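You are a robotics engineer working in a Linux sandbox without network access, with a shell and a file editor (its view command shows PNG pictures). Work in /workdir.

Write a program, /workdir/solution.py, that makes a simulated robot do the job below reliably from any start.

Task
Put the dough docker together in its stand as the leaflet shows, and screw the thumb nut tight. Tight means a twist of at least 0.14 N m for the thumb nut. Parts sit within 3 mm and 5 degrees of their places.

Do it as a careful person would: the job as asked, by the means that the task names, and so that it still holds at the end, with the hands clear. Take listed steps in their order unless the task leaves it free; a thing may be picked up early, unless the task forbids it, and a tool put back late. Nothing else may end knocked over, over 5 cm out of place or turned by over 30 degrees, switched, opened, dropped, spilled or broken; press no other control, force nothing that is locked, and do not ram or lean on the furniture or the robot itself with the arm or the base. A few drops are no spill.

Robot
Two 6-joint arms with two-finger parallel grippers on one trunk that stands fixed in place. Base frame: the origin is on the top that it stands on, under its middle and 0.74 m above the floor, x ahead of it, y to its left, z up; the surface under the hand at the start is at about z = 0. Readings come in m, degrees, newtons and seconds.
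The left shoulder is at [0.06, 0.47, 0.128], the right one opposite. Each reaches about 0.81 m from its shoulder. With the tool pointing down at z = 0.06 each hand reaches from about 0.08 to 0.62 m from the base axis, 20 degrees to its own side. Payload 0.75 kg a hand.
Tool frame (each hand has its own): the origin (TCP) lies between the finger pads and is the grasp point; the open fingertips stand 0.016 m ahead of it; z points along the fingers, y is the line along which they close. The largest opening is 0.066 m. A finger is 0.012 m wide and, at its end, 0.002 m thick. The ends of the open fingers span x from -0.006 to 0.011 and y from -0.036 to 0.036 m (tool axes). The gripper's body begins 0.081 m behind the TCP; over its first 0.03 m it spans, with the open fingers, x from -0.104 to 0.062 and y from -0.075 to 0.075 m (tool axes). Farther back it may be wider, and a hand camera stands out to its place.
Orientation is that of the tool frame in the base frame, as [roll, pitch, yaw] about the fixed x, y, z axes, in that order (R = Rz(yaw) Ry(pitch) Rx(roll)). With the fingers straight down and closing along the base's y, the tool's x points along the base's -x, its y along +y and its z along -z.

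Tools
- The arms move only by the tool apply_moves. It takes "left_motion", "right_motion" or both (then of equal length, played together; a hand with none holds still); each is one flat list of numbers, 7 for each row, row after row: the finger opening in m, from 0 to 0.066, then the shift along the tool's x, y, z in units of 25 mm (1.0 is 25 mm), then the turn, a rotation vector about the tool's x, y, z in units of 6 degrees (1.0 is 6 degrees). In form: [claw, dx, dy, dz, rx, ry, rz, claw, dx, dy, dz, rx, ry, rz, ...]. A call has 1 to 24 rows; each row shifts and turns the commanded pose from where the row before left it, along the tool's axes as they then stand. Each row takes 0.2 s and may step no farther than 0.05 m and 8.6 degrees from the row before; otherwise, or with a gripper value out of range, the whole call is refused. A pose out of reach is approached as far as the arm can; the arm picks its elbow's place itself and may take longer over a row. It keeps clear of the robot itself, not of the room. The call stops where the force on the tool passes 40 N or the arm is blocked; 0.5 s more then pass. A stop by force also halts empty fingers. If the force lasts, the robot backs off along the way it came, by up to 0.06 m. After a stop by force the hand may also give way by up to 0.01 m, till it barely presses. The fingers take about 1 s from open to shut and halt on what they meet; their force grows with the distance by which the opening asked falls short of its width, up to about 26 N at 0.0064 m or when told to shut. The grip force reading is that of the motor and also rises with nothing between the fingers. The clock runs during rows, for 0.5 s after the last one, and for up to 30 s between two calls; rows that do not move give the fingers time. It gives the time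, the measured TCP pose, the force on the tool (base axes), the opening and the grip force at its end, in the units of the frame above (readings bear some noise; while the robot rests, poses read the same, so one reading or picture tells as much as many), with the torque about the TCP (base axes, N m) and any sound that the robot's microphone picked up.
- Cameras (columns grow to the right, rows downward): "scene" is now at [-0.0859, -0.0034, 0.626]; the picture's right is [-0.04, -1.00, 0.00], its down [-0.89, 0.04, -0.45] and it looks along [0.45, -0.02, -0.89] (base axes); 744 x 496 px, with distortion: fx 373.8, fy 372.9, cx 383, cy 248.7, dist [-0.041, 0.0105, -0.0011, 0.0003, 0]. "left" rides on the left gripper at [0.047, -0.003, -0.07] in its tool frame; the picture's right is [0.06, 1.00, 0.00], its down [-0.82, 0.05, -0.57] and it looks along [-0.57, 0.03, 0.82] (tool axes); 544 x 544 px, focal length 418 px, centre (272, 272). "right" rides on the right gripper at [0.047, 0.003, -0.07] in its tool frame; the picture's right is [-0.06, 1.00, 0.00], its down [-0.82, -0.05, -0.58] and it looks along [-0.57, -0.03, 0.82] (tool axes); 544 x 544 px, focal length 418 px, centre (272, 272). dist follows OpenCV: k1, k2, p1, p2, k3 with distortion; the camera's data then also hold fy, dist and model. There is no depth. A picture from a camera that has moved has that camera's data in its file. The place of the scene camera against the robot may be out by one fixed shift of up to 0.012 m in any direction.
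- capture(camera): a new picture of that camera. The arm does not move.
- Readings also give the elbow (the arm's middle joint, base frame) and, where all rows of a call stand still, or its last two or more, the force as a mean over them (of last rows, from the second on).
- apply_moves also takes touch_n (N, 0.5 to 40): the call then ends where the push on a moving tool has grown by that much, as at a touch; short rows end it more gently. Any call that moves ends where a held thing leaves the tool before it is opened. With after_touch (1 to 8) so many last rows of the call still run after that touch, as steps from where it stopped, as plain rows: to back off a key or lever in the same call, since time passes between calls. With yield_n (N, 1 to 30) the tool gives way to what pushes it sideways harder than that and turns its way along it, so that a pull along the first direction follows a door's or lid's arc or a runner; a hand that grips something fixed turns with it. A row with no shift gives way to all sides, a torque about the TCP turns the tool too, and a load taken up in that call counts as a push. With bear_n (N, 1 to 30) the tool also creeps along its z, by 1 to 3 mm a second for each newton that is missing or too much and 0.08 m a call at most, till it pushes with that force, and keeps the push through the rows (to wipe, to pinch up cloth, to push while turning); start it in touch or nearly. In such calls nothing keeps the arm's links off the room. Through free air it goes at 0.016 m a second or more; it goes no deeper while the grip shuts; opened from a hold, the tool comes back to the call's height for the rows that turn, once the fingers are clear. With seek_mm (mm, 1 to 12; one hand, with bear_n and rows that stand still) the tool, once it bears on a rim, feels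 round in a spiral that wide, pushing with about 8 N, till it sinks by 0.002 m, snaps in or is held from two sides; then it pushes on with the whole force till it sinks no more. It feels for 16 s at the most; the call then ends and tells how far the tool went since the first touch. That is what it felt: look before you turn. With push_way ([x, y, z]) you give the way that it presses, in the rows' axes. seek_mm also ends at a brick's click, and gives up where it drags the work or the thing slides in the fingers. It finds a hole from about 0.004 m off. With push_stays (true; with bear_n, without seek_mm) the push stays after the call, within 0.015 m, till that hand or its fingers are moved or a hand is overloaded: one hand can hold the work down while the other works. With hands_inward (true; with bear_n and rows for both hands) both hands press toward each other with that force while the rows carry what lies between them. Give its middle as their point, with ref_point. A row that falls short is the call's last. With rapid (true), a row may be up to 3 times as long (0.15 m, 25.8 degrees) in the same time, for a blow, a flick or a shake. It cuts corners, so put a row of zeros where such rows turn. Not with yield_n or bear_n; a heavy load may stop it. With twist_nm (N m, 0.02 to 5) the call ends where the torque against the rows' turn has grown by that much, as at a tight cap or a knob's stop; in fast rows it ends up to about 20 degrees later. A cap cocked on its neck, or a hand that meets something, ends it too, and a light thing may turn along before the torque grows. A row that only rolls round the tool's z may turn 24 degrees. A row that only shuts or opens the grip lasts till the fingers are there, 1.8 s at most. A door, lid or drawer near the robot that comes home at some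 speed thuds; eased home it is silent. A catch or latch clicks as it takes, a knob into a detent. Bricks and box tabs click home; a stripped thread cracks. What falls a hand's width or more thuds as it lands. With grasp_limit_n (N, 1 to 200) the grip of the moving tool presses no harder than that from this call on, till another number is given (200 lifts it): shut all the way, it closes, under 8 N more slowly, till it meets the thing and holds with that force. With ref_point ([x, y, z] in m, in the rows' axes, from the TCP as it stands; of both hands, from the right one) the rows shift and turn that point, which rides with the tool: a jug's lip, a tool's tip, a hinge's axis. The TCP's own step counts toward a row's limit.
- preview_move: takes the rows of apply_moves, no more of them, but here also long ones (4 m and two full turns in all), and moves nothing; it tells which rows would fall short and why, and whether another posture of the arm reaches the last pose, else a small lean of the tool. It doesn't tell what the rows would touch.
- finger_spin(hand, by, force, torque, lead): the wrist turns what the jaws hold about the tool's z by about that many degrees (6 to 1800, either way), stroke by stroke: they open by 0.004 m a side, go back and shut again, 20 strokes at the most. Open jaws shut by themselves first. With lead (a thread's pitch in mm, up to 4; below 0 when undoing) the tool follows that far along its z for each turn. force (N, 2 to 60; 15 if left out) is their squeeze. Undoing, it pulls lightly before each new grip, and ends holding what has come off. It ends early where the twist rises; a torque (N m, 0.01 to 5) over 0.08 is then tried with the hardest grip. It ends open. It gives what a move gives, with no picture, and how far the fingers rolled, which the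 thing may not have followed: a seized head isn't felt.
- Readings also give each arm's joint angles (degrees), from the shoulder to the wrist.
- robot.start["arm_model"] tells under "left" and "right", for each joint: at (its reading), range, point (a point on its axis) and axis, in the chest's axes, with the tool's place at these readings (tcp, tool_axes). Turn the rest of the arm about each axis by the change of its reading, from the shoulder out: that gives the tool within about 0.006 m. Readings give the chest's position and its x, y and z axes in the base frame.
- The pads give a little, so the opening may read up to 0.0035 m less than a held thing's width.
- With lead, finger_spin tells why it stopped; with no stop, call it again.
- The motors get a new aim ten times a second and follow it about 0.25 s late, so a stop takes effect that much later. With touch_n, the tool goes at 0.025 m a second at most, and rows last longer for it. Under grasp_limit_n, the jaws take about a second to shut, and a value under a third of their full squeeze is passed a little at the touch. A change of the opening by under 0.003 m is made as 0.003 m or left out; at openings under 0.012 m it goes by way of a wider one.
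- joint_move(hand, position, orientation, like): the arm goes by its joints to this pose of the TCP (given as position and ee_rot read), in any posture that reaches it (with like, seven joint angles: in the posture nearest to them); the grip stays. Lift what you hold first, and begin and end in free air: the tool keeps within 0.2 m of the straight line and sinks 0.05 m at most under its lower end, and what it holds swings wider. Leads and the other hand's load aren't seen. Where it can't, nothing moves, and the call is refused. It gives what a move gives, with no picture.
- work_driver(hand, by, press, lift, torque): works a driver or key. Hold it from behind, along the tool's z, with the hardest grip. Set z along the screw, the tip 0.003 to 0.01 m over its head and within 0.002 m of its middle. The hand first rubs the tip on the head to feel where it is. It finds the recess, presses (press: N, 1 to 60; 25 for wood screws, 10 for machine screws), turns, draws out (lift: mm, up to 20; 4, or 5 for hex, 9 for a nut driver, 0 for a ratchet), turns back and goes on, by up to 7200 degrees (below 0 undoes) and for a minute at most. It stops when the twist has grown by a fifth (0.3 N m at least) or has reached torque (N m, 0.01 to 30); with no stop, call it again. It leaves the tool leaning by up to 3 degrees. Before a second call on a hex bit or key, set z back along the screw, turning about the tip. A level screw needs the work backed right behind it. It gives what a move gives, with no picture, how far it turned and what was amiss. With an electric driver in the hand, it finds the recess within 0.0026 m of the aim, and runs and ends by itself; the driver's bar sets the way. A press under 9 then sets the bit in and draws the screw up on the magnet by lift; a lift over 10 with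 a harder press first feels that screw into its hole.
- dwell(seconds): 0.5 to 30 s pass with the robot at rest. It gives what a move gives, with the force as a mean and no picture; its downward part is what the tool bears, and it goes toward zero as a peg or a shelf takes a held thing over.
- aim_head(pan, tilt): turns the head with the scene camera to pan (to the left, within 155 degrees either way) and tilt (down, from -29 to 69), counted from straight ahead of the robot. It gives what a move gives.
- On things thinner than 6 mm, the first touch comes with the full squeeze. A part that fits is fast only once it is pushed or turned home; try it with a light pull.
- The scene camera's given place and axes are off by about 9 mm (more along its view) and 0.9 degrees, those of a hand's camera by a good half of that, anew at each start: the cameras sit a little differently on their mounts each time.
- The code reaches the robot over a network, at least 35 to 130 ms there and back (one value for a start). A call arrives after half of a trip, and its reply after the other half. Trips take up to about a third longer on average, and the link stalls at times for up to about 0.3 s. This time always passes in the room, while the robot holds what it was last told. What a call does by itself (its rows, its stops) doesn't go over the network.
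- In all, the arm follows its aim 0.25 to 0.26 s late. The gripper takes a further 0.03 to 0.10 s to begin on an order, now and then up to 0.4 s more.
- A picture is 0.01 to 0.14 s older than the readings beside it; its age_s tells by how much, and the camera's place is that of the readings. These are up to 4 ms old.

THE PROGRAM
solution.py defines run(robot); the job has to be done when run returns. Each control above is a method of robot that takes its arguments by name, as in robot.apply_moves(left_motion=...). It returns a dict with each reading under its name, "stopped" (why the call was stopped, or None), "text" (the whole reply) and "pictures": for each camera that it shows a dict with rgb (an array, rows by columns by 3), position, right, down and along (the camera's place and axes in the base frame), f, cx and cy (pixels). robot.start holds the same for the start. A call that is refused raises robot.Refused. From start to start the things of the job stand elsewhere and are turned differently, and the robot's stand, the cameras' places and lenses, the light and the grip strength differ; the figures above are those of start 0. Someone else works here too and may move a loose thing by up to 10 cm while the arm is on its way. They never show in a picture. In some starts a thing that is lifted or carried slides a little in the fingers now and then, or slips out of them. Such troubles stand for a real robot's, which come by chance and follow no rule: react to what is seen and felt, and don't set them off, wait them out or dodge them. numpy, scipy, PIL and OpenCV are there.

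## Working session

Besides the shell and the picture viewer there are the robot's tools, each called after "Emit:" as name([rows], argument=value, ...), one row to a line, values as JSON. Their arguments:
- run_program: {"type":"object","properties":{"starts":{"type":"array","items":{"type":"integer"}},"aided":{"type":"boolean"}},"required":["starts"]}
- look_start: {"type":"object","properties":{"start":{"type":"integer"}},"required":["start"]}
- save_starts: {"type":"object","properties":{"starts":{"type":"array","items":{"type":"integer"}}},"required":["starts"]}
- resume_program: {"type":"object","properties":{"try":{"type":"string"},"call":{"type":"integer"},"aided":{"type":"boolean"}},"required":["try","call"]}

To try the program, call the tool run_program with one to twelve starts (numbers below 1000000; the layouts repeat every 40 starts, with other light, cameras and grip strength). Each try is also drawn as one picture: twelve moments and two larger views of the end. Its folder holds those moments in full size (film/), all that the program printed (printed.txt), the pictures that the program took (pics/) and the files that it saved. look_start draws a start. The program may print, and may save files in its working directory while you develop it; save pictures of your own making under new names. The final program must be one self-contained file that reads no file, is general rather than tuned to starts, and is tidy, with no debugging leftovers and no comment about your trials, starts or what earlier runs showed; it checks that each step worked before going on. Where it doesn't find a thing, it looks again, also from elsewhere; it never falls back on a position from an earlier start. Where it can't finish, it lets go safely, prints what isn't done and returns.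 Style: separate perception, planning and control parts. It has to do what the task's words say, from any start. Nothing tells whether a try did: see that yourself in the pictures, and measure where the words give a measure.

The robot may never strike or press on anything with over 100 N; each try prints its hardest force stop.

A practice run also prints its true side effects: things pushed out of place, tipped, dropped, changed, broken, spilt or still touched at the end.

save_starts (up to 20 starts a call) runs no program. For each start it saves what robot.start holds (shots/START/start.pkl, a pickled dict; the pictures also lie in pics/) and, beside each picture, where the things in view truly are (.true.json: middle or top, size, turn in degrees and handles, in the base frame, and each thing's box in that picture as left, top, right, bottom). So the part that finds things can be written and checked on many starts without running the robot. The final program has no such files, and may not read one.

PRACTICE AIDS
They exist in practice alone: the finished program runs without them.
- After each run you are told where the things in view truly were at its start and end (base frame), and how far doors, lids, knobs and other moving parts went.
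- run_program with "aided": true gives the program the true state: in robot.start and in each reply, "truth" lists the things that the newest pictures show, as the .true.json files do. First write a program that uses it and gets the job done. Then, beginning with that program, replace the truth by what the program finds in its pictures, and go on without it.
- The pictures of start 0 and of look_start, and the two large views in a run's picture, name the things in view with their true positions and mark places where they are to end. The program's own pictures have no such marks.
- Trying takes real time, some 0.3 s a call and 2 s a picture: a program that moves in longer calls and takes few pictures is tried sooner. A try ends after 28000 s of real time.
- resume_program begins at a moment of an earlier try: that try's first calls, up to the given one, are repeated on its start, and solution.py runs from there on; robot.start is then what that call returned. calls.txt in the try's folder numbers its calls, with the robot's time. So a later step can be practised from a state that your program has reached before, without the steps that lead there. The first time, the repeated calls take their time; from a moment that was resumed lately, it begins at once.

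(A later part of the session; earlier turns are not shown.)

View /tmp/a.png

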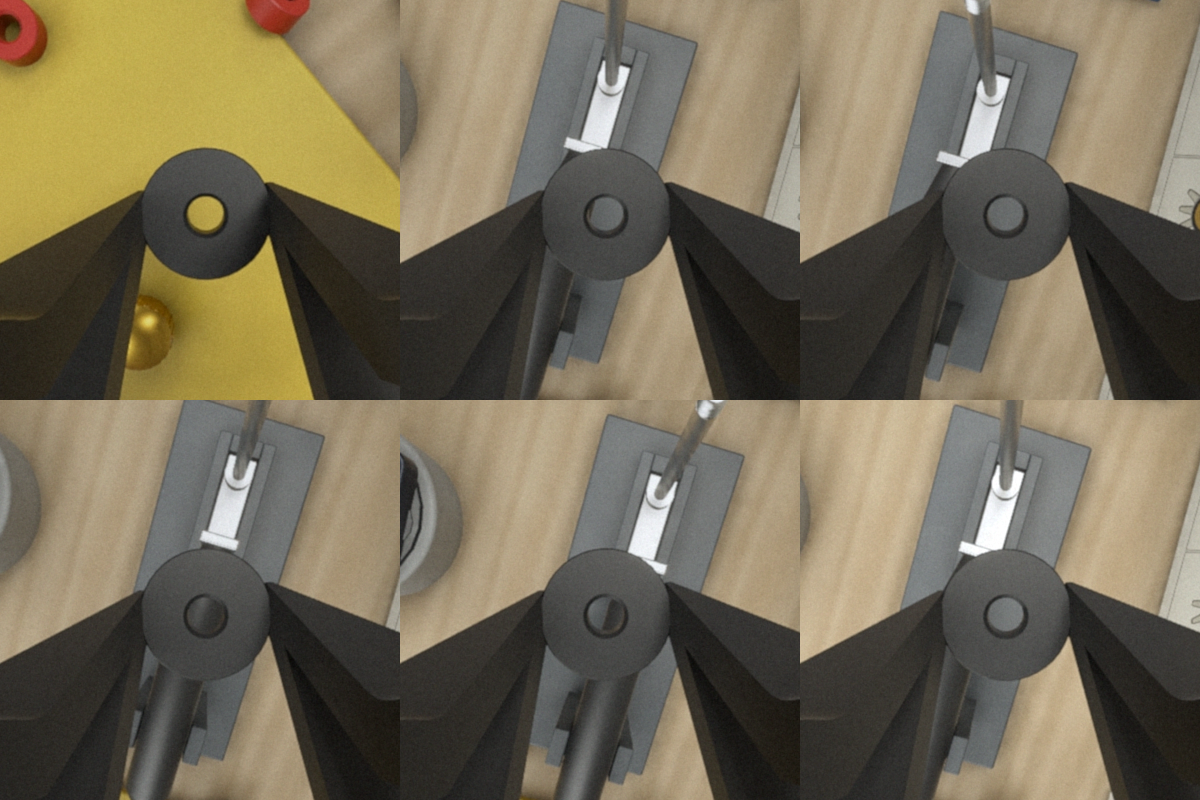

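```bash
cd /workdir/dev; cat src/45_survey.py; cat ../runs/035_start1018/pics/000_scene.json; ls ../shots | wc -l; ls -d ../runs/*/ | wc -l
```

```text
# =============================================================================
# Perception: the fixtures, and the robot's own errors measured against them
# =============================================================================

# Weights on red, green and blue under which each fixture is brighter than the table.
TINTS = {"blue": (-1, 0, 1), "yellow": (0.3, 0.7, -1), "stand": (-1, 0, 0.7), "leaflet": (-1, 0, 1.2),
         "fingers": (-0.4, -0.4, -0.4)}
BODIES = ("blue", "yellow", "stand", "leaflet")


def tinted(view, name):
    return view.image @ np.array(TINTS[name], np.float32)


def body_outline(name, eye):
    """A fixture's outline in its own frame, running anticlockwise as the eye sees it."""
    if name == "leaflet":
        half, top = LEAFLET_WIDTH / 2, 0.6 * np.array([LEAFLET_RUN, 0, LEAFLET_HEIGHT])
        corners = np.array([top + half * EY, half * EY, -half * EY, top - half * EY])
        return polyline(zip(corners, corners[1:]), 0.008)
    length, width, height = SLABS[name]
    corners = np.array([[1, 1, 0], [-1, 1, 0], [-1, -1, 0], [1, -1, 0], [1, 1, 0]]) * (length / 2, width / 2, 0)
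    edges = []
    for a, b in zip(corners, corners[1:]):
        lift = EZ * (0 if np.cross(b - a, EZ) @ (eye - a) > 0 else height)
        edges.append((a + lift, b + lift))
    return polyline(edges, 0.005)


def fingers_outline(gap):
    left, right = finger_corners(-1, gap)[::-1], finger_corners(1, gap)
    return polyline(list(zip(left, left[1:])) + list(zip(right, right[1:])), 0.0015)


def outline_contrast(view, image, frames, outline, offset, cap):
    """For each trial frame (in the camera's axes), how clearly the image falls across an outline."""
    scores = []
    for frame in frames:
        px, normals = edge_normals(view, frame, *outline)
        step = sample(image, px - offset * normals) - sample(image, px + offset * normals)
        scores.append(np.mean(np.clip(step, -cap / 3, cap) * view.in_frame(px)))
    return np.array(scores)


def search_body(view, name, xs, ys, yaws):
    """The best place for a fixture on a grid, and its score from 0 to 1."""
    places = np.array(list(itertools.product(xs, ys, yaws)))
    outline = body_outline(name, flat_pose(*places.mean(0)).inv @ view.pose.p)
    image = cv2.GaussianBlur(tinted(view, name), (0, 0), 1.5)
    scores = outline_contrast(view, image, [view.pose.inv @ flat_pose(*p) for p in places], outline, 4, 25)
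    return places[scores.argmax()], scores.max() / 25


def find_fixtures(view):
    """Rough places (x, y, yaw) of the boards, the stand and the leaflet; None if one is missing."""
    red, green, blue = np.moveaxis(view.image + 4, 2, 0)
    masks = {"blue": blue > 1.25 * red, "yellow": (green > 1.45 * blue) & (red < 1.35 * green)}
    places = {}
    span = np.arange(-1, 1.01, 0.25)
    for name, mask in masks.items():
        rows, columns = np.nonzero(cv2.erode(mask.astype(np.uint8), np.ones((5, 5))))
        spots = view.on_level(np.c_[columns, rows], BOARD_HEIGHT)
        spots = spots[(np.abs(spots[:, 0] - 0.15) < 0.3) & (np.abs(spots[:, 1]) < 0.45)]
        if len(spots) < 500:
            return None
        x, y = np.median(spots[:, :2], axis=0)
        places[name], _ = search_body(view, name, x + 0.024 * span, y + 0.024 * span, np.arange(-21, 22, 3) * DEG)
    x, y = (places["blue"][:2] + places["yellow"][:2]) / 2
    places["stand"], stand_score = search_body(view, "stand", x + np.arange(-0.06, 0.12, 0.006),
                                               y + np.arange(-0.05, 0.05, 0.008), np.arange(-15, 16, 3) * DEG)
    places["leaflet"], _ = search_body(view, "leaflet", places["stand"][0] + np.arange(0.07, 0.2, 0.008),
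                                       y + np.arange(-0.17, 0.17, 0.01), np.arange(-12, 13, 2) * DEG)
    return places if stand_score > 0.3 else None


def find_mount(views):
    """The camera's shift on its mount, from where the open fingers show in its pictures."""
    view = views[0]
    image = np.min([tinted(v, "fingers") for v in views], axis=0)
    steps = np.arange(-14, 14.1, 2) * MM
    shifts = np.array(list(itertools.product(steps, steps, steps[::2])))
    frames = [CAMERA_MOUNT[view.camera].shifted(shift).inv for shift in shifts]
    return shifts[outline_contrast(view, image, frames, fingers_outline(view.gap), 6, 40).argmax()]


class Survey:
    """The true poses of all cameras and the places of the fixtures, fitted together."""

    SCENE_SIGMA = np.r_[[0.9 * DEG] * 3, [9 * MM] * 3]

    def __init__(self, places):
        self.arms = {hand: ArmModel(hand) for hand in HANDS}
        self.scene_error = np.zeros(6)
        self.places = places
        self.last_seen = {}

    def frame(self, name):
        return flat_pose(*self.places[name])

    def locate(self, view):
        """Give a view its true camera pose."""
        if view.camera == "scene":
            view.pose = view.given.nudged(self.scene_error)
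        else:
            arm = self.arms[view.camera]
            view.mount, view.pose = arm.mount, arm.tool(view.q) @ arm.mount
        return view

    def _pack(self):
        return np.concatenate([self.arms[h].errors for h in HANDS] + [self.scene_error]
                              + [self.places[b] for b in BODIES])

    def _unpack(self, x):
        size = len(ArmModel.SIGMA)
        self.arms = {hand: ArmModel(hand, x[k * size:(k + 1) * size]) for k, hand in enumerate(HANDS)}
        self.scene_error = x[2 * size:2 * size + 6]
        self.places = dict(zip(BODIES, x[2 * size + 6:].reshape(-1, 3)))

    def _in_camera(self, view, name):
        return view.mount.inv if name == "fingers" else view.pose.inv @ self.frame(name)

    def _match(self, view, name, reach):
        """Outline points of a body, the edges found for them and their normals."""
        frame = self._in_camera(view, name)
        points, tangents = fingers_outline(view.gap) if name == "fingers" else body_outline(name, frame.inv.p)
        px, normals = edge_normals(view, frame, points, tangents)
        keep = view.in_frame(px) if name == "fingers" else view.sees(px, 5) & ((frame @ points)[:, 2] > 0.03)
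        if keep.sum() < 8:
            return None
        found, strength = find_edges(tinted(view, name), px[keep], normals[keep], reach)
        strong = strength > max(4, 0.4 * np.percentile(strength, 70))
        return view, name, points[keep][strong], found[strong], normals[keep][strong]

    def fit(self, views, reaches):
        """Fit everything to the edges in the views; gives each hand's share of edges that agree."""
        sigma = np.r_[ArmModel.SIGMA, ArmModel.SIGMA, self.SCENE_SIGMA, np.tile([0.05, 0.05, 0.2], len(BODIES))]
        x = self._pack()
        mean = np.where(np.arange(len(x)) < len(x) - 3 * len(BODIES), 0, x)

        def residuals(trial):
            self._unpack(trial)
            for view in views:
                self.locate(view)
            return np.concatenate([np.sum((v.pixels(self._in_camera(v, name) @ points) - found) * normals, 1)
                                   for v, name, points, found, normals in matches])

        for reach in reaches:
            matches = []
            for view in map(self.locate, views):
                names = BODIES if view.camera == "scene" else BODIES[:3] + ("fingers",)
                limits = {name: min(reach, 10) if name == "fingers" or view.camera == "scene" else reach for name in names}
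                matches += filter(None, (self._match(view, name, limits[name]) for name in names))
            for _ in range(2):
                x = least_squares_step(residuals, x, sigma / 2, mean, scale=max(0.6, reach / 5))
            errors = residuals(x)
        cameras = np.concatenate([[view.camera] * len(points) for view, _, points, _, _ in matches])
        self.last = [(m[0], m[1], e) for m, e in zip(matches, np.split(errors, np.cumsum([len(m[2]) for m in matches])))]  # DEV
        return {hand: np.mean(np.abs(errors[cameras == hand]) < 1.5) for hand in HANDS if hand in cameras}

    def calibrate(self, views):
        for hand in HANDS:
            errors = np.zeros(len(ArmModel.SIGMA))
            errors[9:12] = find_mount([v for v in views if v.camera == hand])
            self.arms[hand] = ArmModel(hand, errors)
        return self.fit(views, (50, 40, 25, 15, 8, 5, 3, 3))

    def _fit_body(self, view, name, place):
        """A fixture's place from one view alone, and how many of its edges agree with that."""
        kept, agreeing = self.places[name], 0
        for reach in (10, 5, 3, 2):
            self.places[name] = place
            match = self._match(view, name, reach)
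            if match is None:
                break
            points, found, normals = match[2:]

            def residuals(trial):
                return np.sum((view.project(flat_pose(*trial) @ points) - found) * normals, 1)

            for _ in range(2):
                place = least_squares_step(residuals, place, (0.01, 0.01, 0.05), place, scale=max(0.6, reach / 5))
            agreeing = np.sum(np.abs(residuals(place)) < 1)
        self.places[name] = kept
        return place, agreeing

    def track(self, view):
        """Let the fixtures' places follow whatever has moved since the last scene picture."""
        for name in BODIES:
            before, usual = self.last_seen.setdefault(name, self._fit_body(view, name, self.places[name]))
            place, agreeing = self._fit_body(view, name, before)
            if agreeing < 0.5 * usual:
                steps = np.arange(-0.112, 0.113, 0.008)
                rough, _ = search_body(view, name, before[0] + steps, before[1] + steps, before[2] + np.arange(-16, 17, 4) * DEG)
                place, agreeing = self._fit_body(view, name, rough)
            if agreeing > 0.6 * usual and np.linalg.norm((place - before) * (1, 1, 0.1)) > 0.002:
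                say('fixture moved', name, (place - before).round(4), agreeing, usual)  # DEV
                self.places[name] = self.places[name] + place - before
                self.last_seen[name] = place, usual


{"position": [-0.0951, 0.0002, 0.6191], "right": [0.0026, -1.0, 0.0], "down": [-0.932, -0.0025, -0.3624], "along": [0.3624, 0.001, -0.932], "f": 369.9, "cx": 383.0, "cy": 248.7, "fy": 369.1, "dist": [-0.041, 0.0105, -0.0011, 0.0003, 0], "model": "radial", "age_s": 0.028}40
192
```

```bash
cd /workdir; cmp solution.py /tmp/solution_035.py && echo same; wc -l solution.py dev/src/*; cat dev/src/45_survey.py
```

```text
same
  2247 solution.py
   103 dev/src/10_geometry.py
   107 dev/src/20_kinematics.py
    51 dev/src/30_things.py
    98 dev/src/40_views.py
   200 dev/src/45_survey.py
    85 dev/src/50_parts.py
   283 dev/src/55_poses.py
   237 dev/src/60_planning.py
   288 dev/src/65_grasps.py
   235 dev/src/70_control.py
   609 dev/src/80_job.py
  4543 total
# =============================================================================
# Perception: the fixtures, and the robot's own errors measured against them
# =============================================================================

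# Weights on red, green and blue under which each fixture is brighter than the table.
TINTS = {"blue": (-1, 0, 1), "yellow": (0.3, 0.7, -1), "stand": (-1, 0, 0.7), "leaflet": (-1, 0, 1.2),
         "fingers": (-0.4, -0.4, -0.4)}
BODIES = ("blue", "yellow", "stand", "leaflet")


def tinted(view, name):
    return view.image @ np.array(TINTS[name], np.float32)


def body_outline(name, eye):
    """A fixture's outline in its own frame, running anticlockwise as the eye sees it."""
    if name == "leaflet":
        half, top = LEAFLET_WIDTH / 2, 0.6 * np.array([LEAFLET_RUN, 0, LEAFLET_HEIGHT])
        corners = np.array([top + half * EY, half * EY, -half * EY, top - half * EY])
        return polyline(zip(corners, corners[1:]), 0.008)
    length, width, height = SLABS[name]
    corners = np.array([[1, 1, 0], [-1, 1, 0], [-1, -1, 0], [1, -1, 0], [1, 1, 0]]) * (length / 2, width / 2, 0)
    edges = []
    for a, b in zip(corners, corners[1:]):
        lift = EZ * (0 if np.cross(b - a, EZ) @ (eye - a) > 0 else height)
        edges.append((a + lift, b + lift))
    return polyline(edges, 0.005)


def fingers_outline(gap):
    left, right = finger_corners(-1, gap)[::-1], finger_corners(1, gap)
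    return polyline(list(zip(left, left[1:])) + list(zip(right, right[1:])), 0.0015)


def outline_contrast(view, image, frames, outline, offset, cap):
    """For each trial frame (in the camera's axes), how clearly the image falls across an outline."""
    scores = []
    for frame in frames:
        px, normals = edge_normals(view, frame, *outline)
        step = sample(image, px - offset * normals) - sample(image, px + offset * normals)
        scores.append(np.mean(np.clip(step, -cap / 3, cap) * view.in_frame(px)))
    return np.array(scores)


def search_body(view, name, xs, ys, yaws):
    """The best place for a fixture on a grid, and its score from 0 to 1."""
    places = np.array(list(itertools.product(xs, ys, yaws)))
    outline = body_outline(name, flat_pose(*places.mean(0)).inv @ view.pose.p)
    image = cv2.GaussianBlur(tinted(view, name), (0, 0), 1.5)
    scores = outline_contrast(view, image, [view.pose.inv @ flat_pose(*p) for p in places], outline, 4, 25)
    return places[scores.argmax()], scores.max() / 25


def find_fixtures(view):
    """Rough places (x, y, yaw) of the boards, the stand and the leaflet; None if one is missing."""
    red, green, blue = np.moveaxis(view.image + 4, 2, 0)
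    masks = {"blue": blue > 1.25 * red, "yellow": (green > 1.45 * blue) & (red < 1.35 * green)}
    places = {}
    span = np.arange(-1, 1.01, 0.25)
    for name, mask in masks.items():
        rows, columns = np.nonzero(cv2.erode(mask.astype(np.uint8), np.ones((5, 5))))
        spots = view.on_level(np.c_[columns, rows], BOARD_HEIGHT)
        spots = spots[(np.abs(spots[:, 0] - 0.15) < 0.3) & (np.abs(spots[:, 1]) < 0.45)]
        if len(spots) < 500:
            return None
        x, y = np.median(spots[:, :2], axis=0)
        places[name], _ = search_body(view, name, x + 0.024 * span, y + 0.024 * span, np.arange(-21, 22, 3) * DEG)
    x, y = (places["blue"][:2] + places["yellow"][:2]) / 2
    places["stand"], stand_score = search_body(view, "stand", x + np.arange(-0.06, 0.12, 0.006),
                                               y + np.arange(-0.05, 0.05, 0.008), np.arange(-15, 16, 3) * DEG)
    places["leaflet"], _ = search_body(view, "leaflet", places["stand"][0] + np.arange(0.07, 0.2, 0.008),
                                       y + np.arange(-0.17, 0.17, 0.01), np.arange(-12, 13, 2) * DEG)
    return places if stand_score > 0.3 else None


def find_mount(views):
    """The camera's shift on its mount, from where the open fingers show in its pictures."""
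    view = views[0]
    image = np.min([tinted(v, "fingers") for v in views], axis=0)
    steps = np.arange(-14, 14.1, 2) * MM
    shifts = np.array(list(itertools.product(steps, steps, steps[::2])))
    frames = [CAMERA_MOUNT[view.camera].shifted(shift).inv for shift in shifts]
    return shifts[outline_contrast(view, image, frames, fingers_outline(view.gap), 6, 40).argmax()]


class Survey:
    """The true poses of all cameras and the places of the fixtures, fitted together."""

    SCENE_SIGMA = np.r_[[0.9 * DEG] * 3, [9 * MM] * 3]

    def __init__(self, places):
        self.arms = {hand: ArmModel(hand) for hand in HANDS}
        self.scene_error = np.zeros(6)
        self.places = places
        self.last_seen = {}

    def frame(self, name):
        return flat_pose(*self.places[name])

    def locate(self, view):
        """Give a view its true camera pose."""
        if view.camera == "scene":
            view.pose = view.given.nudged(self.scene_error)
        else:
            arm = self.arms[view.camera]
            view.mount, view.pose = arm.mount, arm.tool(view.q) @ arm.mount
        return view

    def _pack(self):
        return np.concatenate([self.arms[h].errors for h in HANDS] + [self.scene_error]
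                              + [self.places[b] for b in BODIES])

    def _unpack(self, x):
        size = len(ArmModel.SIGMA)
        self.arms = {hand: ArmModel(hand, x[k * size:(k + 1) * size]) for k, hand in enumerate(HANDS)}
        self.scene_error = x[2 * size:2 * size + 6]
        self.places = dict(zip(BODIES, x[2 * size + 6:].reshape(-1, 3)))

    def _in_camera(self, view, name):
        return view.mount.inv if name == "fingers" else view.pose.inv @ self.frame(name)

    def _match(self, view, name, reach):
        """Outline points of a body, the edges found for them and their normals."""
        frame = self._in_camera(view, name)
        points, tangents = fingers_outline(view.gap) if name == "fingers" else body_outline(name, frame.inv.p)
        px, normals = edge_normals(view, frame, points, tangents)
        keep = view.in_frame(px) if name == "fingers" else view.sees(px, 5) & ((frame @ points)[:, 2] > 0.03)
        if keep.sum() < 8:
            return None
        found, strength = find_edges(tinted(view, name), px[keep], normals[keep], reach)
        strong = strength > max(4, 0.4 * np.percentile(strength, 70))
        return view, name, points[keep][strong], found[strong], normals[keep][strong]

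    def fit(self, views, reaches):
        """Fit everything to the edges in the views; gives each hand's share of edges that agree."""
        sigma = np.r_[ArmModel.SIGMA, ArmModel.SIGMA, self.SCENE_SIGMA, np.tile([0.05, 0.05, 0.2], len(BODIES))]
        x = self._pack()
        mean = np.where(np.arange(len(x)) < len(x) - 3 * len(BODIES), 0, x)

        def residuals(trial):
            self._unpack(trial)
            for view in views:
                self.locate(view)
            return np.concatenate([np.sum((v.pixels(self._in_camera(v, name) @ points) - found) * normals, 1)
                                   for v, name, points, found, normals in matches])

        for reach in reaches:
            matches = []
            for view in map(self.locate, views):
                names = BODIES if view.camera == "scene" else BODIES[:3] + ("fingers",)
                limits = {name: min(reach, 10) if name == "fingers" or view.camera == "scene" else reach for name in names}
                matches += filter(None, (self._match(view, name, limits[name]) for name in names))
            for _ in range(2):
                x = least_squares_step(residuals, x, sigma / 2, mean, scale=max(0.6, reach / 5))
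            errors = residuals(x)
        cameras = np.concatenate([[view.camera] * len(points) for view, _, points, _, _ in matches])
        self.last = [(m[0], m[1], e) for m, e in zip(matches, np.split(errors, np.cumsum([len(m[2]) for m in matches])))]  # DEV
        return {hand: np.mean(np.abs(errors[cameras == hand]) < 1.5) for hand in HANDS if hand in cameras}

    def calibrate(self, views):
        for hand in HANDS:
            errors = np.zeros(len(ArmModel.SIGMA))
            errors[9:12] = find_mount([v for v in views if v.camera == hand])
            self.arms[hand] = ArmModel(hand, errors)
        return self.fit(views, (50, 40, 25, 15, 8, 5, 3, 3))

    def _fit_body(self, view, name, place):
        """A fixture's place from one view alone, and how many of its edges agree with that."""
        kept, agreeing = self.places[name], 0
        for reach in (10, 5, 3, 2):
            self.places[name] = place
            match = self._match(view, name, reach)
            if match is None:
                break
            points, found, normals = match[2:]

            def residuals(trial):
                return np.sum((view.project(flat_pose(*trial) @ points) - found) * normals, 1)

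            for _ in range(2):
                place = least_squares_step(residuals, place, (0.01, 0.01, 0.05), place, scale=max(0.6, reach / 5))
            agreeing = np.sum(np.abs(residuals(place)) < 1)
        self.places[name] = kept
        return place, agreeing

    def track(self, view):
        """Let the fixtures' places follow whatever has moved since the last scene picture."""
        for name in BODIES:
            before, usual = self.last_seen.setdefault(name, self._fit_body(view, name, self.places[name]))
            place, agreeing = self._fit_body(view, name, before)
            if agreeing < 0.5 * usual:
                steps = np.arange(-0.112, 0.113, 0.008)
                rough, _ = search_body(view, name, before[0] + steps, before[1] + steps, before[2] + np.arange(-16, 17, 4) * DEG)
                place, agreeing = self._fit_body(view, name, rough)
            if agreeing > 0.6 * usual and np.linalg.norm((place - before) * (1, 1, 0.1)) > 0.002:
                say('fixture moved', name, (place - before).round(4), agreeing, usual)  # DEV
                self.places[name] = self.places[name] + place - before
                self.last_seen[name] = place, usual
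```

```bash
cd /workdir; cat dev/src/80_job.py
```

```text
# =============================================================================
# Control: the job
# =============================================================================

ATTEMPTS = 12                                        # for each part
CLOSE_VIEW = 0.15
LEAST_FIRST_SUPPORT = 0.4
LEAST_SUPPORT = {WHEEL: 0.42, RING: 0.55, BUSH: 0.55, NUT: 0.42}
LEAST_STACKED_SUPPORT = {WHEEL: 0.42, RING: 0.42, BUSH: 0.34, NUT: 0.55}
AT_PART = within(0.001, 0.0007, 2)
OVER_TIP = within(0.0005, 0.004, 1.5)
JUST_OVER_TIP = within(0.0006, 0.002, 2)
ALONG_AXLE = within(0.0004, 0.0015, 1.5)
ROUND_NUT = within(0.0006, 0.0015, 1.2)
NUT_DROP = 0.0012                                    # how far at least the nut sinks over the tip as it finds the thread
TWIST_AIM = 0.185                                    # N m: well over tight, too little to wring the frame out of its stand


class Job:
    def __init__(self, robot):
        self.robot = robot
        self.bench, self.arms = None, {}
        self.in_hand = {}
        self.tips = {}
        self.nut_heights = []
        self.tried = []

    # ---- getting about

    def pilot(self, arm, solids=None):
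        held = self.in_hand.get(arm.hand)
        return Pilot(arm.model, solids or self.bench.solids(), arm.gap if held else max(arm.gap, arm.opening), held)

    def back_off(self, arm, pilot=None):
        """Leave a tight place along a straight line."""
        pilot = pilot or self.pilot(arm)
        room = pilot.clearance(arm.q)
        if room < TRAVEL_MARGIN / 2:
            free = pilot.way_out(arm.pose, margin=min(0.0, room) - 0.002)
            if free:
                arm.glide(free)
            else:
                arm.rise(0.03)
        if not arm.in_step:
            arm.synchronise()

    def try_travel(self, arm, pilot, goal, onwards=()):
        route = pilot.route(arm.q, goal)
        if route is None or not arm.allows(route + list(onwards)):
            say('  no route' if route is None else '  not allowed', arm.hand, (goal / DEG).round())  # DEV
            return False
        arm.follow(route)
        return True

    def travel(self, arm, goals, solids=None):
        """Go to the first of some postures to which there is a way."""
        pilot = self.pilot(arm, solids)
        self.back_off(arm, pilot)
        if not any(self.try_travel(arm, pilot, goal) for goal in itertools.islice(goals, 10)):
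            raise Setback(f"the {arm.hand} arm finds no way")

    def approach(self, arm, options):
        """Go to the free end of the first of some visits to which there is a way; gives that visit or None."""
        pilot = self.pilot(arm)
        self.back_off(arm, pilot)
        for visit in itertools.islice(options, 30):
            if self.try_travel(arm, pilot, arm.model.motors(visit.free), [arm.model.motors(visit.tool)]):
                return visit
        return None

    def park(self):
        for arm in self.arms.values():
            if np.abs(arm.q - PARKED).max() > 3 * DEG:
                self.travel(arm, [PARKED])
                arm.synchronise()

    def scene_view(self):
        picture = self.robot.capture(camera="scene")["pictures"]["scene"]
        PICS.append(('scene', picture, 0, NOW[0].get('time_s'), None))  # DEV
        return View("scene", picture)

    def scan(self):
        self.park()
        self.bench.update(self.bench.survey.locate(self.scene_view()))

    # ---- getting ready

    def find_bench(self):
        """Find the fixtures, turning the head if they don't show at once."""
        view = View("scene", self.robot.start["pictures"]["scene"])
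        for pan, tilt in ((0, 62), (0, 52), (20, 60), (-20, 60), (None, None)):
            places = find_fixtures(view)
            if places:
                survey = Survey(places)
                survey.fit([view], (6, 3))
                return Bench(survey)
            if pan is not None:
                self.robot.aim_head(pan=pan, tilt=tilt)
                view = self.scene_view()
        raise Setback("the stand and the boards are not to be seen")

    def survey_views(self, arm, targets, count):
        """Look at some points of the table from widely differing postures."""
        solids = self.bench.solids() + [box(Pose(), (-1, -1, 0), (1, 1, 0.03))]
        pilot = self.pilot(arm, solids)
        for q in survey_postures(pilot, targets, arm.q, count):
            if self.attempt(self.try_travel, arm, pilot, q):
                yield arm.look()

    def set_up(self):
        """Find the bench, and measure the errors of the arms and cameras against it."""
        self.bench = self.find_bench()
        survey = self.bench.survey
        self.arms = {hand: Arm(self.robot, hand, survey) for hand in HANDS}
        for arm in self.arms.values():
            self.try_travel(arm, self.pilot(arm), PARKED)
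            arm.synchronise()
        views = []
        for count in (9, 13):
            for arm, board in zip(self.arms.values(), ("blue", "yellow")):
                corners = np.array(list(itertools.product((-0.35, 0.35), (-0.35, 0.35), [0]))) * SLABS[board]
                views += self.survey_views(arm, [*(survey.frame(board) @ corners), self.bench.stand @ (0, 0.05, 0)], count)
                self.park()
            agreement = survey.calibrate(views + [self.scene_view()])
            say('cal', {h: round(float(a), 2) for h, a in agreement.items()}, len(views))  # DEV
            rec('cal', x=survey._pack())  # DEV
            if min(agreement.values()) > 0.7:
                return
        raise Setback("the cameras' pictures do not agree on where things are")

    # ---- finding and taking a part

    def search(self, kind):
        """Look for a part all over the table with the hand cameras."""
        say('SEARCH', kind.name)  # DEV
        for arm in self.arms.values():
            side = 1 if arm.hand == "left" else -1
            targets = [np.array([x, side * y, 0]) for x in (0.02, 0.14, 0.27) for y in (0.03, 0.18, 0.34)]
            arm.open(MAX_GAP)
            for view in self.survey_views(arm, targets, 12):
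                spots = self.bench.candidates(view, Plan(view).spots(kind))
                if spots:
                    self.park()
                    return spots[0]
            self.park()
        self.bench.false_spots.clear()
        raise Setback(f"no {kind.name} is to be found")

    def inspect(self, arm, spot):
        """The exact pose of a part, from two close views."""
        kind, point, views, points = spot.kind, spot.pose.p, [], []
        arm.opening = open_for(kind)
        for _ in range(2):
            self.travel(arm, viewpoints(self.pilot(arm), point, arm.q, CLOSE_VIEW, [view.pose.p - point for view in views]))
            views.append(arm.look())
            points += [p for p in [spot_near(views[-1], kind, point)] if p is not None]
            point = points[0] if points else point
        part = measure_part(views, kind, point)
        say('inspect', arm.hand, mm(part.pose.p), 'off', mm(part.pose.p - spot.pose.p), 'tilt %.0f s%.2f' % (part.tilt / DEG, part.support), len(points))  # DEV
        rec('inspect', kind=kind.name, pose=part.pose, support=part.support, spot=spot.pose.p)  # DEV
        if part.support < LEAST_FIRST_SUPPORT:
            self.bench.false_spots.append((kind, spot.pose.p))
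            raise Setback(f"there is no {kind.name} where one seemed to lie")
        return part

    def check_held(self, arm, view):
        """Measure anew how the part lies in the hand."""
        before = self.in_hand[arm.hand]
        held = find_held(view, before)
        say('  held', desc(held), 'gap', mm(arm.gap))  # DEV
        rec('held', kind=held.kind.name, pose=held.pose, before=before.pose, support=held.support, gap=arm.gap)  # DEV
        if held.support < LEAST_SUPPORT[held.kind] or not fits_gap(held.kind, arm.gap):
            raise Setback(f"the {held.kind.name} does not sit well in the fingers")
        self.in_hand[arm.hand] = held
        return held

    def take(self, arm, part, visit):
        """From the free end of a visit, look once more, go in, pinch the part and lift it."""
        kind, outwards = part.kind, unit(visit.free.p - visit.tool.p)
        if np.linalg.norm(visit.free.p - visit.tool.p) > 0.035:
            arm.glide(visit.tool.shifted(0.03 * outwards))
        now = find_again(arm.look(), part)
        say('  again', mm(now.pose.p - part.pose.p), 's%.2f' % now.support)  # DEV
        rec('again', kind=kind.name, pose=now.pose, before=part.pose, support=now.support)  # DEV
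        if now.support < LEAST_SUPPORT[kind]:
            raise Setback(f"the {kind.name} is no longer where it was")
        goal = now.pose @ part.pose.inv @ visit.tool
        arm.glide(goal.shifted(0.004 * outwards))
        arm.settle(goal, PINCH, AT_PART, 3)
        short = (arm.pose @ PINCH - goal @ PINCH)[2]
        if 0.0015 < short < 0.005:                   # the fingertips have met the board
            say('  met board', mm(short))  # DEV
            goal = goal.shifted(EZ * (short + 0.0005))
        arm.settle(goal, PINCH, AT_PART, 3)
        if np.linalg.norm(goal @ PINCH - arm.pose @ PINCH) > 0.003:
            raise Setback(f"the fingers did not get round the {kind.name}")
        expected = Part(kind, arm.pose.inv @ now.pose)
        arm.grip(GENTLE_GRIP)
        say('  gap', mm(arm.gap), 'expect', desc(expected))  # DEV
        if not fits_gap(kind, arm.gap):
            raise Setback(f"the fingers missed the {kind.name}")
        arm.grip(WHEEL_GRIP if kind is WHEEL else FULL_GRIP)
        expected.pose.p[1] = 0
        self.in_hand[arm.hand] = expected
        arm.glide(visit.free)

    def lay_down(self, arm):
        """Set the part in the hand on a clear spot of a board."""
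        held = self.in_hand[arm.hand]
        spots = clear_spots(self.bench, arm.model, held.kind, arm.pose.p * (1, 1, 0))[:24:3]
        fingers = Pilot(arm.model, self.bench.solids(), arm.gap + 0.005)
        visit = self.approach(arm, lay_downs(fingers, held, spots, arm.q))
        if visit is None:
            raise Setback(f"there is no place to lay the {held.kind.name} down")
        say('lay down', mm(visit.tool @ held.pose.p), 'tilt %.0f' % (Part(held.kind, visit.tool @ held.pose).tilt / DEG))  # DEV
        arm.glide(visit.tool.shifted(0.003 * EZ))
        arm.settle(visit.tool, held.pose.p, within(0.003, 0.0012, 4), 3)
        self.let_go(arm)
        arm.glide(visit.free)

    def let_go(self, arm):
        held = self.in_hand.pop(arm.hand)
        arm.open(open_for(held.kind))

    def tip_for(self, arm):
        """Where this arm last found the axle's tip, or where the stand's place puts it."""
        return self.bench.stand @ self.tips.get(arm.hand, AXLE_TIP)

    def grasp_options(self, arm, part):
        """Sets of grasps, each with whether it suits the axle; the later ones only serve to move a part."""
        def pilot(opening, padding):
            return Pilot(arm.model, self.bench.solids(part.pose.p, padding), opening)

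        wide, narrow = pilot(open_for(part.kind), 0.003), pilot(min(MAX_GAP, 2 * part.kind.radius + 0.01), -0.002)
        at_axle = Pilot(arm.model, standing_solids(self.bench.survey), 2 * part.kind.radius)
        leans = threadable_leans(at_axle, part.kind, self.tip_for(arm), self.bench.stand)
        yield True, wide, grasps(wide, part, leans, arm.q)
        yield True, narrow, grasps(narrow, part, leans, arm.q)
        widest = MAX_GAP / 2 - part.kind.radius - 0.004
        for aside in sorted({min(aside, widest) for aside in (0.0, 0.004, 0.008, 0.013, 0.018)}):
            fitting = pilot(min(MAX_GAP, 2 * (part.kind.radius + aside) + 0.01), -0.002)
            yield False, fitting, grasps(fitting, part, ALL_LEANS, arm.q, asides={-aside, aside})
            yield False, fitting, grasps(fitting, part, ALL_LEANS, arm.q, SLANTS, {-aside, aside}, 0.0055)

    def approach_part(self, arm, part):
        """Go to the start of a grasp not yet tried; gives it and whether it suits the axle, or None."""
        for suits_axle, pilot, options in self.grasp_options(arm, part):
            arm.opening = pilot.gap
            visit = self.approach(arm, (option for option in options if not any(map(option.resembles, self.tried))))
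            if visit:
                say('  grasp', suits_axle, mm(pilot.gap), (arm.q / DEG).round())  # DEV
                self.tried.append(visit)
                return visit, suits_axle
        return None

    def pick(self, spot):
        """Pick up the part at a spot; gives the arm and whether its grasp suits the axle, or None."""
        say('=====', len(self.bench.mounted), spot.kind.name, mm(spot.pose.p), 's%.2f' % spot.support, 'loose', len(self.bench.loose))  # DEV
        self.bench.troublesome.append(spot.pose.p)
        for arm in sorted(self.arms.values(), key=lambda a: np.linalg.norm(a.pose.p - spot.pose.p)):
            if next(viewpoints(self.pilot(arm), spot.pose.p, arm.q, CLOSE_VIEW), None) is None:
                continue
            part = self.inspect(arm, spot)
            self.bench.loose = [part if other is spot else other for other in self.bench.loose]
            grasp = self.approach_part(arm, part)
            if grasp:
                visit, suits_axle = grasp
                self.take(arm, part, visit)
                self.bench.loose = [other for other in self.bench.loose if other is not part]
                self.check_held(arm, arm.look())
                self.tried.clear()
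                return arm, suits_axle
            self.park()
        self.tried.clear()
        return None

    def fetch(self, kind):
        """Take a part in a grasp that suits the axle, and give the arm.

        Failing that, move the part or one in its way to a better place, and give None.
        """
        self.scan()
        spot = self.bench.easiest(kind) or self.search(kind)
        neighbour = self.bench.neighbour(spot)
        taken = self.pick(spot) or neighbour and self.pick(neighbour)
        if not taken:
            raise Setback(f"neither hand can take the {kind.name}")
        arm, suits_axle = taken
        if suits_axle and self.in_hand[arm.hand].kind is kind:
            return arm
        self.lay_down(arm)
        return None

    # ---- threading

    def go_to_axle(self, arm):
        """Bring the part in the hand beside the axle's tip; gives the attitude that it is to go on in, and lookouts."""
        held, tip = self.in_hand[arm.hand], self.tip_for(arm)
        pilot = self.pilot(arm)
        self.back_off(arm, pilot)
        for attitude in threading_attitudes(self.pilot(arm, standing_solids(self.bench.survey)), held, tip, self.bench.stand):
            level = on_tip(held, tip, attitude)
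            lookouts = tip_lookouts(pilot, arm.view, held, tip, level)
            if lookouts and self.try_travel(arm, pilot, arm.model.motors(lookouts[0]), [arm.model.motors(level)]):
                say('at axle', (arm.q / DEG).round(), [mm((l.inv @ tip)).round() for l in lookouts[:2]])  # DEV
                return attitude, lookouts
        raise Setback(f"the {held.kind.name} cannot be brought to the axle like this")

    def sight_tip(self, arm, lookouts):
        """Look for the axle's tip until two findings agree; gives it or None."""
        guess = self.tip_for(arm)
        findings = [guess] if arm.hand in self.tips else []
        for lookout in lookouts:
            if np.linalg.norm(lookout.p - arm.pose.p) > 0.008:
                arm.glide(lookout)
            view = arm.look()
            self.check_held(arm, view)
            tip, clarity = find_tip(view, guess, 0.007)
            say('  tip', mm(tip - self.bench.stand @ AXLE_TIP), '%.1f' % clarity)  # DEV
            rec('tip', tip=tip, guess=guess, clarity=clarity)  # DEV
            if clarity > 5:
                if any(np.linalg.norm(tip - other) < 0.0015 for other in findings):
                    self.tips[arm.hand] = self.bench.stand.inv @ tip
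                    return tip
                findings.append(tip)
        return None

    def hover(self, arm, level):
        """Centre the part in the hand well clear over the axle's tip."""
        arm.glide(level.shifted(0.011 * EZ))
        arm.settle(level.shifted(0.007 * EZ), self.in_hand[arm.hand].pose.p, OVER_TIP)

    def lower(self, arm, level, tip):
        """Lower the part in the hand in short steps; gives the offset of its underside from the tip, and its tilt, on arrival."""
        point = self.in_hand[arm.hand].pose.p
        depth = min(THREADING_DEPTH, tip[2] - self.bench.stack_top - 0.002)

        def sunk(tool):
            return (level @ point - tool @ point)[2]

        arm.nudge(level.shifted(0.003 * EZ), point, ALONG_AXLE)
        arm.settle(level.shifted(0.003 * EZ), point, JUST_OVER_TIP, 4)
        say('  hover', mm(level @ point - arm.pose @ point))  # DEV
        steps, stalls = [arm.pose], 0
        while sunk(arm.pose) < depth - 0.003 and stalls < 2:
            arm.nudge(level.shifted(-min(depth, sunk(arm.pose) + 0.007) * EZ), point, ALONG_AXLE)
            say('  down', mm(level @ point - arm.pose @ point), arm.reply[arm.hand + '_contact_force'])  # DEV
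            stalls += sunk(arm.pose) < sunk(steps[-1]) + 0.002
            steps.append(arm.pose)
        arrival = next(tool for tool in steps if sunk(tool) > sunk(arm.pose) - 0.001)
        held = self.check_held(arm, arm.look())
        part = Part(held.kind, arrival @ held.pose)
        say('  on', mm(part.pose.p - EZ * held.kind.height / 2 - tip), 'tilt %.1f' % (part.tilt / DEG), [(t['centre'], t['tilt']) for t in arm.reply.get('truth', []) if 'nut' in t['name'] and held.kind is NUT or 'handle' in t['name']])  # DEV
        return part.pose.p - EZ * held.kind.height / 2 - tip, part.tilt

    def slip_on(self, arm, tip, attitude):
        """Lower a part with a plain bore down the axle and let it go; gives whether it went on."""
        level = on_tip(self.in_hand[arm.hand], tip, attitude)
        self.hover(arm, level)
        offset, _ = self.lower(arm, level, tip)
        if np.hypot(*offset[:2]) > 0.004 or offset[2] > -0.009:
            return False
        self.let_go(arm)
        return True

    def start_nut(self, arm, tip, attitude):
        """Set the nut on the thread and let it go; gives True.

        It is first rested on the tip off centre, and counts as on the thread once it sinks deeper than that.
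        After a miss it is only eased up: were it caught all the same, a lift would pull the frame out of the stand.
        """
        beside = beside_tip(self.in_hand[arm.hand], tip, attitude)
        self.hover(arm, beside)
        resting = self.lower(arm, beside, tip)[0][2]
        misses = []
        try:
            for _ in range(7):
                aim = tip + next_aim(misses) + EZ * (resting + 0.001)
                say('  aim', mm(aim - tip))  # DEV
                offset, tilt = self.lower(arm, on_tip(self.in_hand[arm.hand], aim, attitude), tip)
                if offset[2] < resting - NUT_DROP and tilt < 6 * DEG:
                    break
                misses.append(offset * (1, 1, 0))
        finally:
            self.let_go(arm)
        return True

    def thread(self, arm):
        """Put the part in the hand on the axle and let it go; gives True."""
        kind = self.in_hand[arm.hand].kind
        for _ in range(5):
            attitude, lookouts = self.go_to_axle(arm)
            tip = self.sight_tip(arm, lookouts)
            if tip is None:
                self.tips.pop(arm.hand, None)
                self.scan()
                continue
            level = on_tip(self.in_hand[arm.hand], tip, attitude)
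            try:
                if (self.start_nut if kind is NUT else self.slip_on)(arm, tip, attitude):
                    return True
            finally:
                if arm.hand in self.in_hand and not fits_gap(kind, arm.gap):
                    self.let_go(arm)
                arm.rise(level.p[2] + LOOK_HEIGHT - arm.pose.p[2])
        raise Setback(f"the {kind.name} does not go on the axle")

    def is_on_axle(self, first, kind):
        """Whether a part lies on top of the stack, as seen by one hand or else by the other."""
        for arm in sorted(self.arms.values(), key=lambda other: other is not first):
            seen = self.attempt(self.sees_on_axle, arm, kind)
            if seen is not None:
                return seen
            self.park()
        return False

    def sees_on_axle(self, arm, kind):
        """Whether a hand's camera finds a part on top of the stack, from up to three sides."""
        seat = self.seat_for(arm, kind)
        solids = self.bench.solids() + [part_solid(Part(kind, seat), 0.002)]
        sights = [EZ]
        for _ in range(3):
            self.travel(arm, viewpoints(self.pilot(arm, solids), seat.p, arm.q, CLOSE_VIEW + 0.01, sights), solids)
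            view = arm.look()
            part = find_stacked(view, kind, seat)
            say('stack', mm(part.pose.p - seat.p), 's%.2f' % part.support, 'sight %.0f' % (angle_between(view.pose.p - seat.p, EZ) / DEG))  # DEV
            rec('stack', kind=kind.name, seat=seat, pose=part.pose, support=part.support, n=len(self.bench.mounted))  # DEV
            if part.support > LEAST_STACKED_SUPPORT[kind]:
                return True
            sights.append(view.pose.p - seat.p)
        return False

    def seat_for(self, arm, kind):
        """Where this arm is to expect the next part on the axle."""
        seat = self.bench.seat(kind).shifted((self.tip_for(arm) - self.bench.stand @ AXLE_TIP) * (1, 1, 0))
        return seat.shifted(EZ * (THREAD_LENGTH - self.nut_sunk)) if kind is NUT else seat

    # ---- setbacks

    def attempt(self, step, *arguments):
        """Carry out a step; after a setback, tidy up and give None."""
        try:
            return step(*arguments)
        except MISHAPS as setback:
            print(f"Setback: {setback}.")
            say('SETBACK', setback, '' if isinstance(setback, Setback) else traceback.format_exc())  # DEV
            self.recover()
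            return None

    def recover(self):
        """Put down what is still held, open the fingers and withdraw."""
        for arm, step in itertools.product(self.arms.values(), (self.put_back, self.release, self.back_off)):
            try:
                step(arm)
            except MISHAPS as setback:
                print(f"While withdrawing: {setback}.")
                say('SETBACK in recovery', setback, '' if isinstance(setback, Setback) else traceback.format_exc())  # DEV

    def put_back(self, arm):
        if arm.hand in self.in_hand and arm.gap > 0.004:
            self.lay_down(arm)

    def release(self, arm):
        self.in_hand.pop(arm.hand, None)
        if arm.opening == 0:
            arm.open(min(MAX_GAP, max(arm.gap + 0.012, 0.036)))

    # ---- screwing

    @property
    def nut_sunk(self):
        return self.nut_heights[0] - self.nut_heights[-1] if self.nut_heights else 0.0

    def screwing_arm(self):
        """The arm that can stand most nearly upright over the nut, and its tool's pose there."""
        solids, centre = standing_solids(self.bench.survey), self.bench.seat(NUT).p + EZ * THREAD_LENGTH
        options = {arm: screwing_pose(Pilot(arm.model, solids, open_for(NUT)), centre) for arm in self.arms.values()}
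        if not any(options.values()):
            raise Setback("neither hand can turn the nut")
        arm = min((arm for arm in options if options[arm]), key=lambda a: options[a][0])
        say('screw', arm.hand, 'lean %.1f' % (options[arm][0] / DEG))  # DEV
        return arm, options[arm][1]

    def see_nut(self, arm, expected):
        nut = find_stacked(arm.look(), NUT, expected)
        say('nut', mm(nut.pose.p), 'tilt %.1f s%.2f' % (nut.tilt / DEG, nut.support))  # DEV
        rec('nut', pose=nut.pose, support=nut.support)  # DEV
        if nut.support < LEAST_STACKED_SUPPORT[NUT]:
            raise Setback("the nut is not where it was on the axle")
        return nut.pose

    def grip_nut(self, arm, centre, attitude):
        goal = Pose(centre - attitude @ NUT_GRIP, attitude)
        if np.linalg.norm(goal.p - arm.pose.p) > 0.008:
            arm.glide(goal.shifted(0.004 * EZ))
        arm.settle(goal, NUT_GRIP, ROUND_NUT)
        if np.hypot(*(arm.pose @ NUT_GRIP - centre)[:2]) > 0.002:
            raise Setback("the fingers did not get round the nut")
        arm.grip(FULL_GRIP)
        if not fits_gap(NUT, arm.gap):
            raise Setback("the fingers missed the nut")

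    def wind_up(self, arm, friction):
        """Turn on in small steps until the twist is as aimed for or rises no more; gives the twist that was reached."""
        twists = []
        while len(twists) < 16 and (len(twists) < 5 or max(twists[-3:]) > max(twists[:-3]) + 0.005):
            arm.roll(1.2 * DEG, 1.2 * DEG)
            twists.append(arm.steady_twist() - friction)
            say('    wind %.3f' % twists[-1], (arm.q / DEG).round(1), arm.reply[arm.hand + '_contact_force'], arm.reply[arm.hand + '_ft_torque'], mm(arm.gap), [(t['centre'], t['yaw'], t['tilt']) for t in arm.reply.get('truth', []) if 'nut' in t['name']])  # DEV
            if twists[-1] > TWIST_AIM:
                break
        say('  wind up', np.round(twists, 2), 'grip', arm.reply[arm.hand + '_finger_force'])  # DEV
        return max(twists)

    def stroke(self, arm, friction):
        """Turn the gripped nut for one stroke or until it resists; gives the twist that was reached."""
        step = (6 if self.nut_sunk < 0.65 * THREAD_LENGTH else 3.5) * DEG
        while True:
            left = STROKE - STROKE_START - clockwise(arm.hand) * arm.q[5]
            if left < 10 * DEG or arm.roll(left, step, twist_nm=0.1):
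                return 0.0
            twist = self.wind_up(arm, friction)
            if twist > 0.7 * TIGHT:
                return twist

    def screw(self, arm, tool):
        """Screw the nut down by strokes of the last joint and tighten it; gives the twist."""
        nut = self.seat_for(arm, NUT)
        self.park()
        arm.opening = open_for(NUT)
        self.travel(arm, [arm.model.motors(tool.shifted(0.04 * EZ), JOINT_LEEWAY)],
                    self.bench.solids() + [part_solid(Part(NUT, nut), 0.002)])
        friction = arm.wrist_friction()
        try:
            for _ in range(20):
                arm.roll(-STROKE_START - clockwise(arm.hand) * arm.q[5], 24 * DEG)
                nut = self.see_nut(arm, nut)
                self.nut_heights.append(nut.p[2])
                self.grip_nut(arm, nut.p, tool.R)
                if len(self.nut_heights) > 2 and self.nut_sunk < 0.001:      # the thread has not taken yet
                    say('  press')  # DEV
                    arm.glide(arm.pose.shifted(-0.002 * EZ))
                twist = self.stroke(arm, friction)
                say('  stroke', (arm.q / DEG).round(1), 'gap', mm(arm.gap), 'twist %.2f' % twist, 'sunk', mm(self.nut_sunk))  # DEV
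                seated = self.nut_sunk > 0.55 * THREAD_LENGTH
                if twist and not seated:                                     # cross-threaded: undo it
                    arm.roll(-STROKE_START - 15 * DEG - clockwise(arm.hand) * arm.q[5], 8 * DEG)
                arm.open(open_for(NUT))
                if seated and twist > 1.15 * TIGHT:
                    self.see_nut(arm, nut)
                    return twist
            raise Setback("the nut does not come tight")
        finally:
            arm.open(open_for(NUT))
            arm.rise(0.04)

    # ---- the whole

    def mount(self, kind):
        """Get one more part onto the axle."""
        for _ in range(ATTEMPTS):
            arm = self.attempt(self.fetch, kind)
            if arm:
                threaded = self.attempt(self.thread, arm)
                seen = self.attempt(self.is_on_axle, arm, kind)
                if seen or threaded and not self.lies_about(kind):
                    return
        raise Setback(f"the {kind.name} could not be put on")

    def lies_about(self, kind):
        """Whether as many parts of a kind plainly lie loose as before one was taken."""
        self.scan()
        say('COUNT', [round(spot.support, 2) for spot in self.bench.loose if spot.kind is kind])  # DEV
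        plain = [spot for spot in self.bench.loose if spot.kind is kind and spot.support > 3 * LEAST_SPOT[kind]]
        return kind is NUT or len(plain) >= self.bench.still_needed(kind)

    def fit_nut(self):
        """Put the nut on and screw it tight, starting anew if it comes off; gives the twist."""
        self.mount(NUT)
        for _ in range(4):
            arm, tool = self.screwing_arm()
            twist = self.attempt(self.screw, arm, tool)
            if twist:
                return twist
            if self.nut_sunk < 0.002 and not self.attempt(self.is_on_axle, arm, NUT):
                self.nut_heights.clear()
                self.mount(NUT)
        raise Setback("the nut could not be screwed tight")

    def assemble(self):
        self.set_up()
        for kind in LEAFLET_ORDER[:-1]:
            self.mount(kind)
            self.bench.mounted.append(kind)
        twist = self.fit_nut()
        self.bench.mounted.append(NUT)
        print(f"The docker is put together; the nut was tightened with {twist:.2f} N m.")


def run(robot):
    job = Job(robot)
    try:
        job.assemble()
    except MISHAPS as setback:
        say('GAVE UP', setback, '' if isinstance(setback, Setback) else traceback.format_exc())  # DEV
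        job.recover()
        missing = LEAFLET_ORDER[len(job.bench.mounted):] if job.bench else LEAFLET_ORDER
        print(f"Not finished: {setback}. Still to be fitted: {', '.join(kind.name for kind in missing)}.")
    job.attempt(job.park)
```

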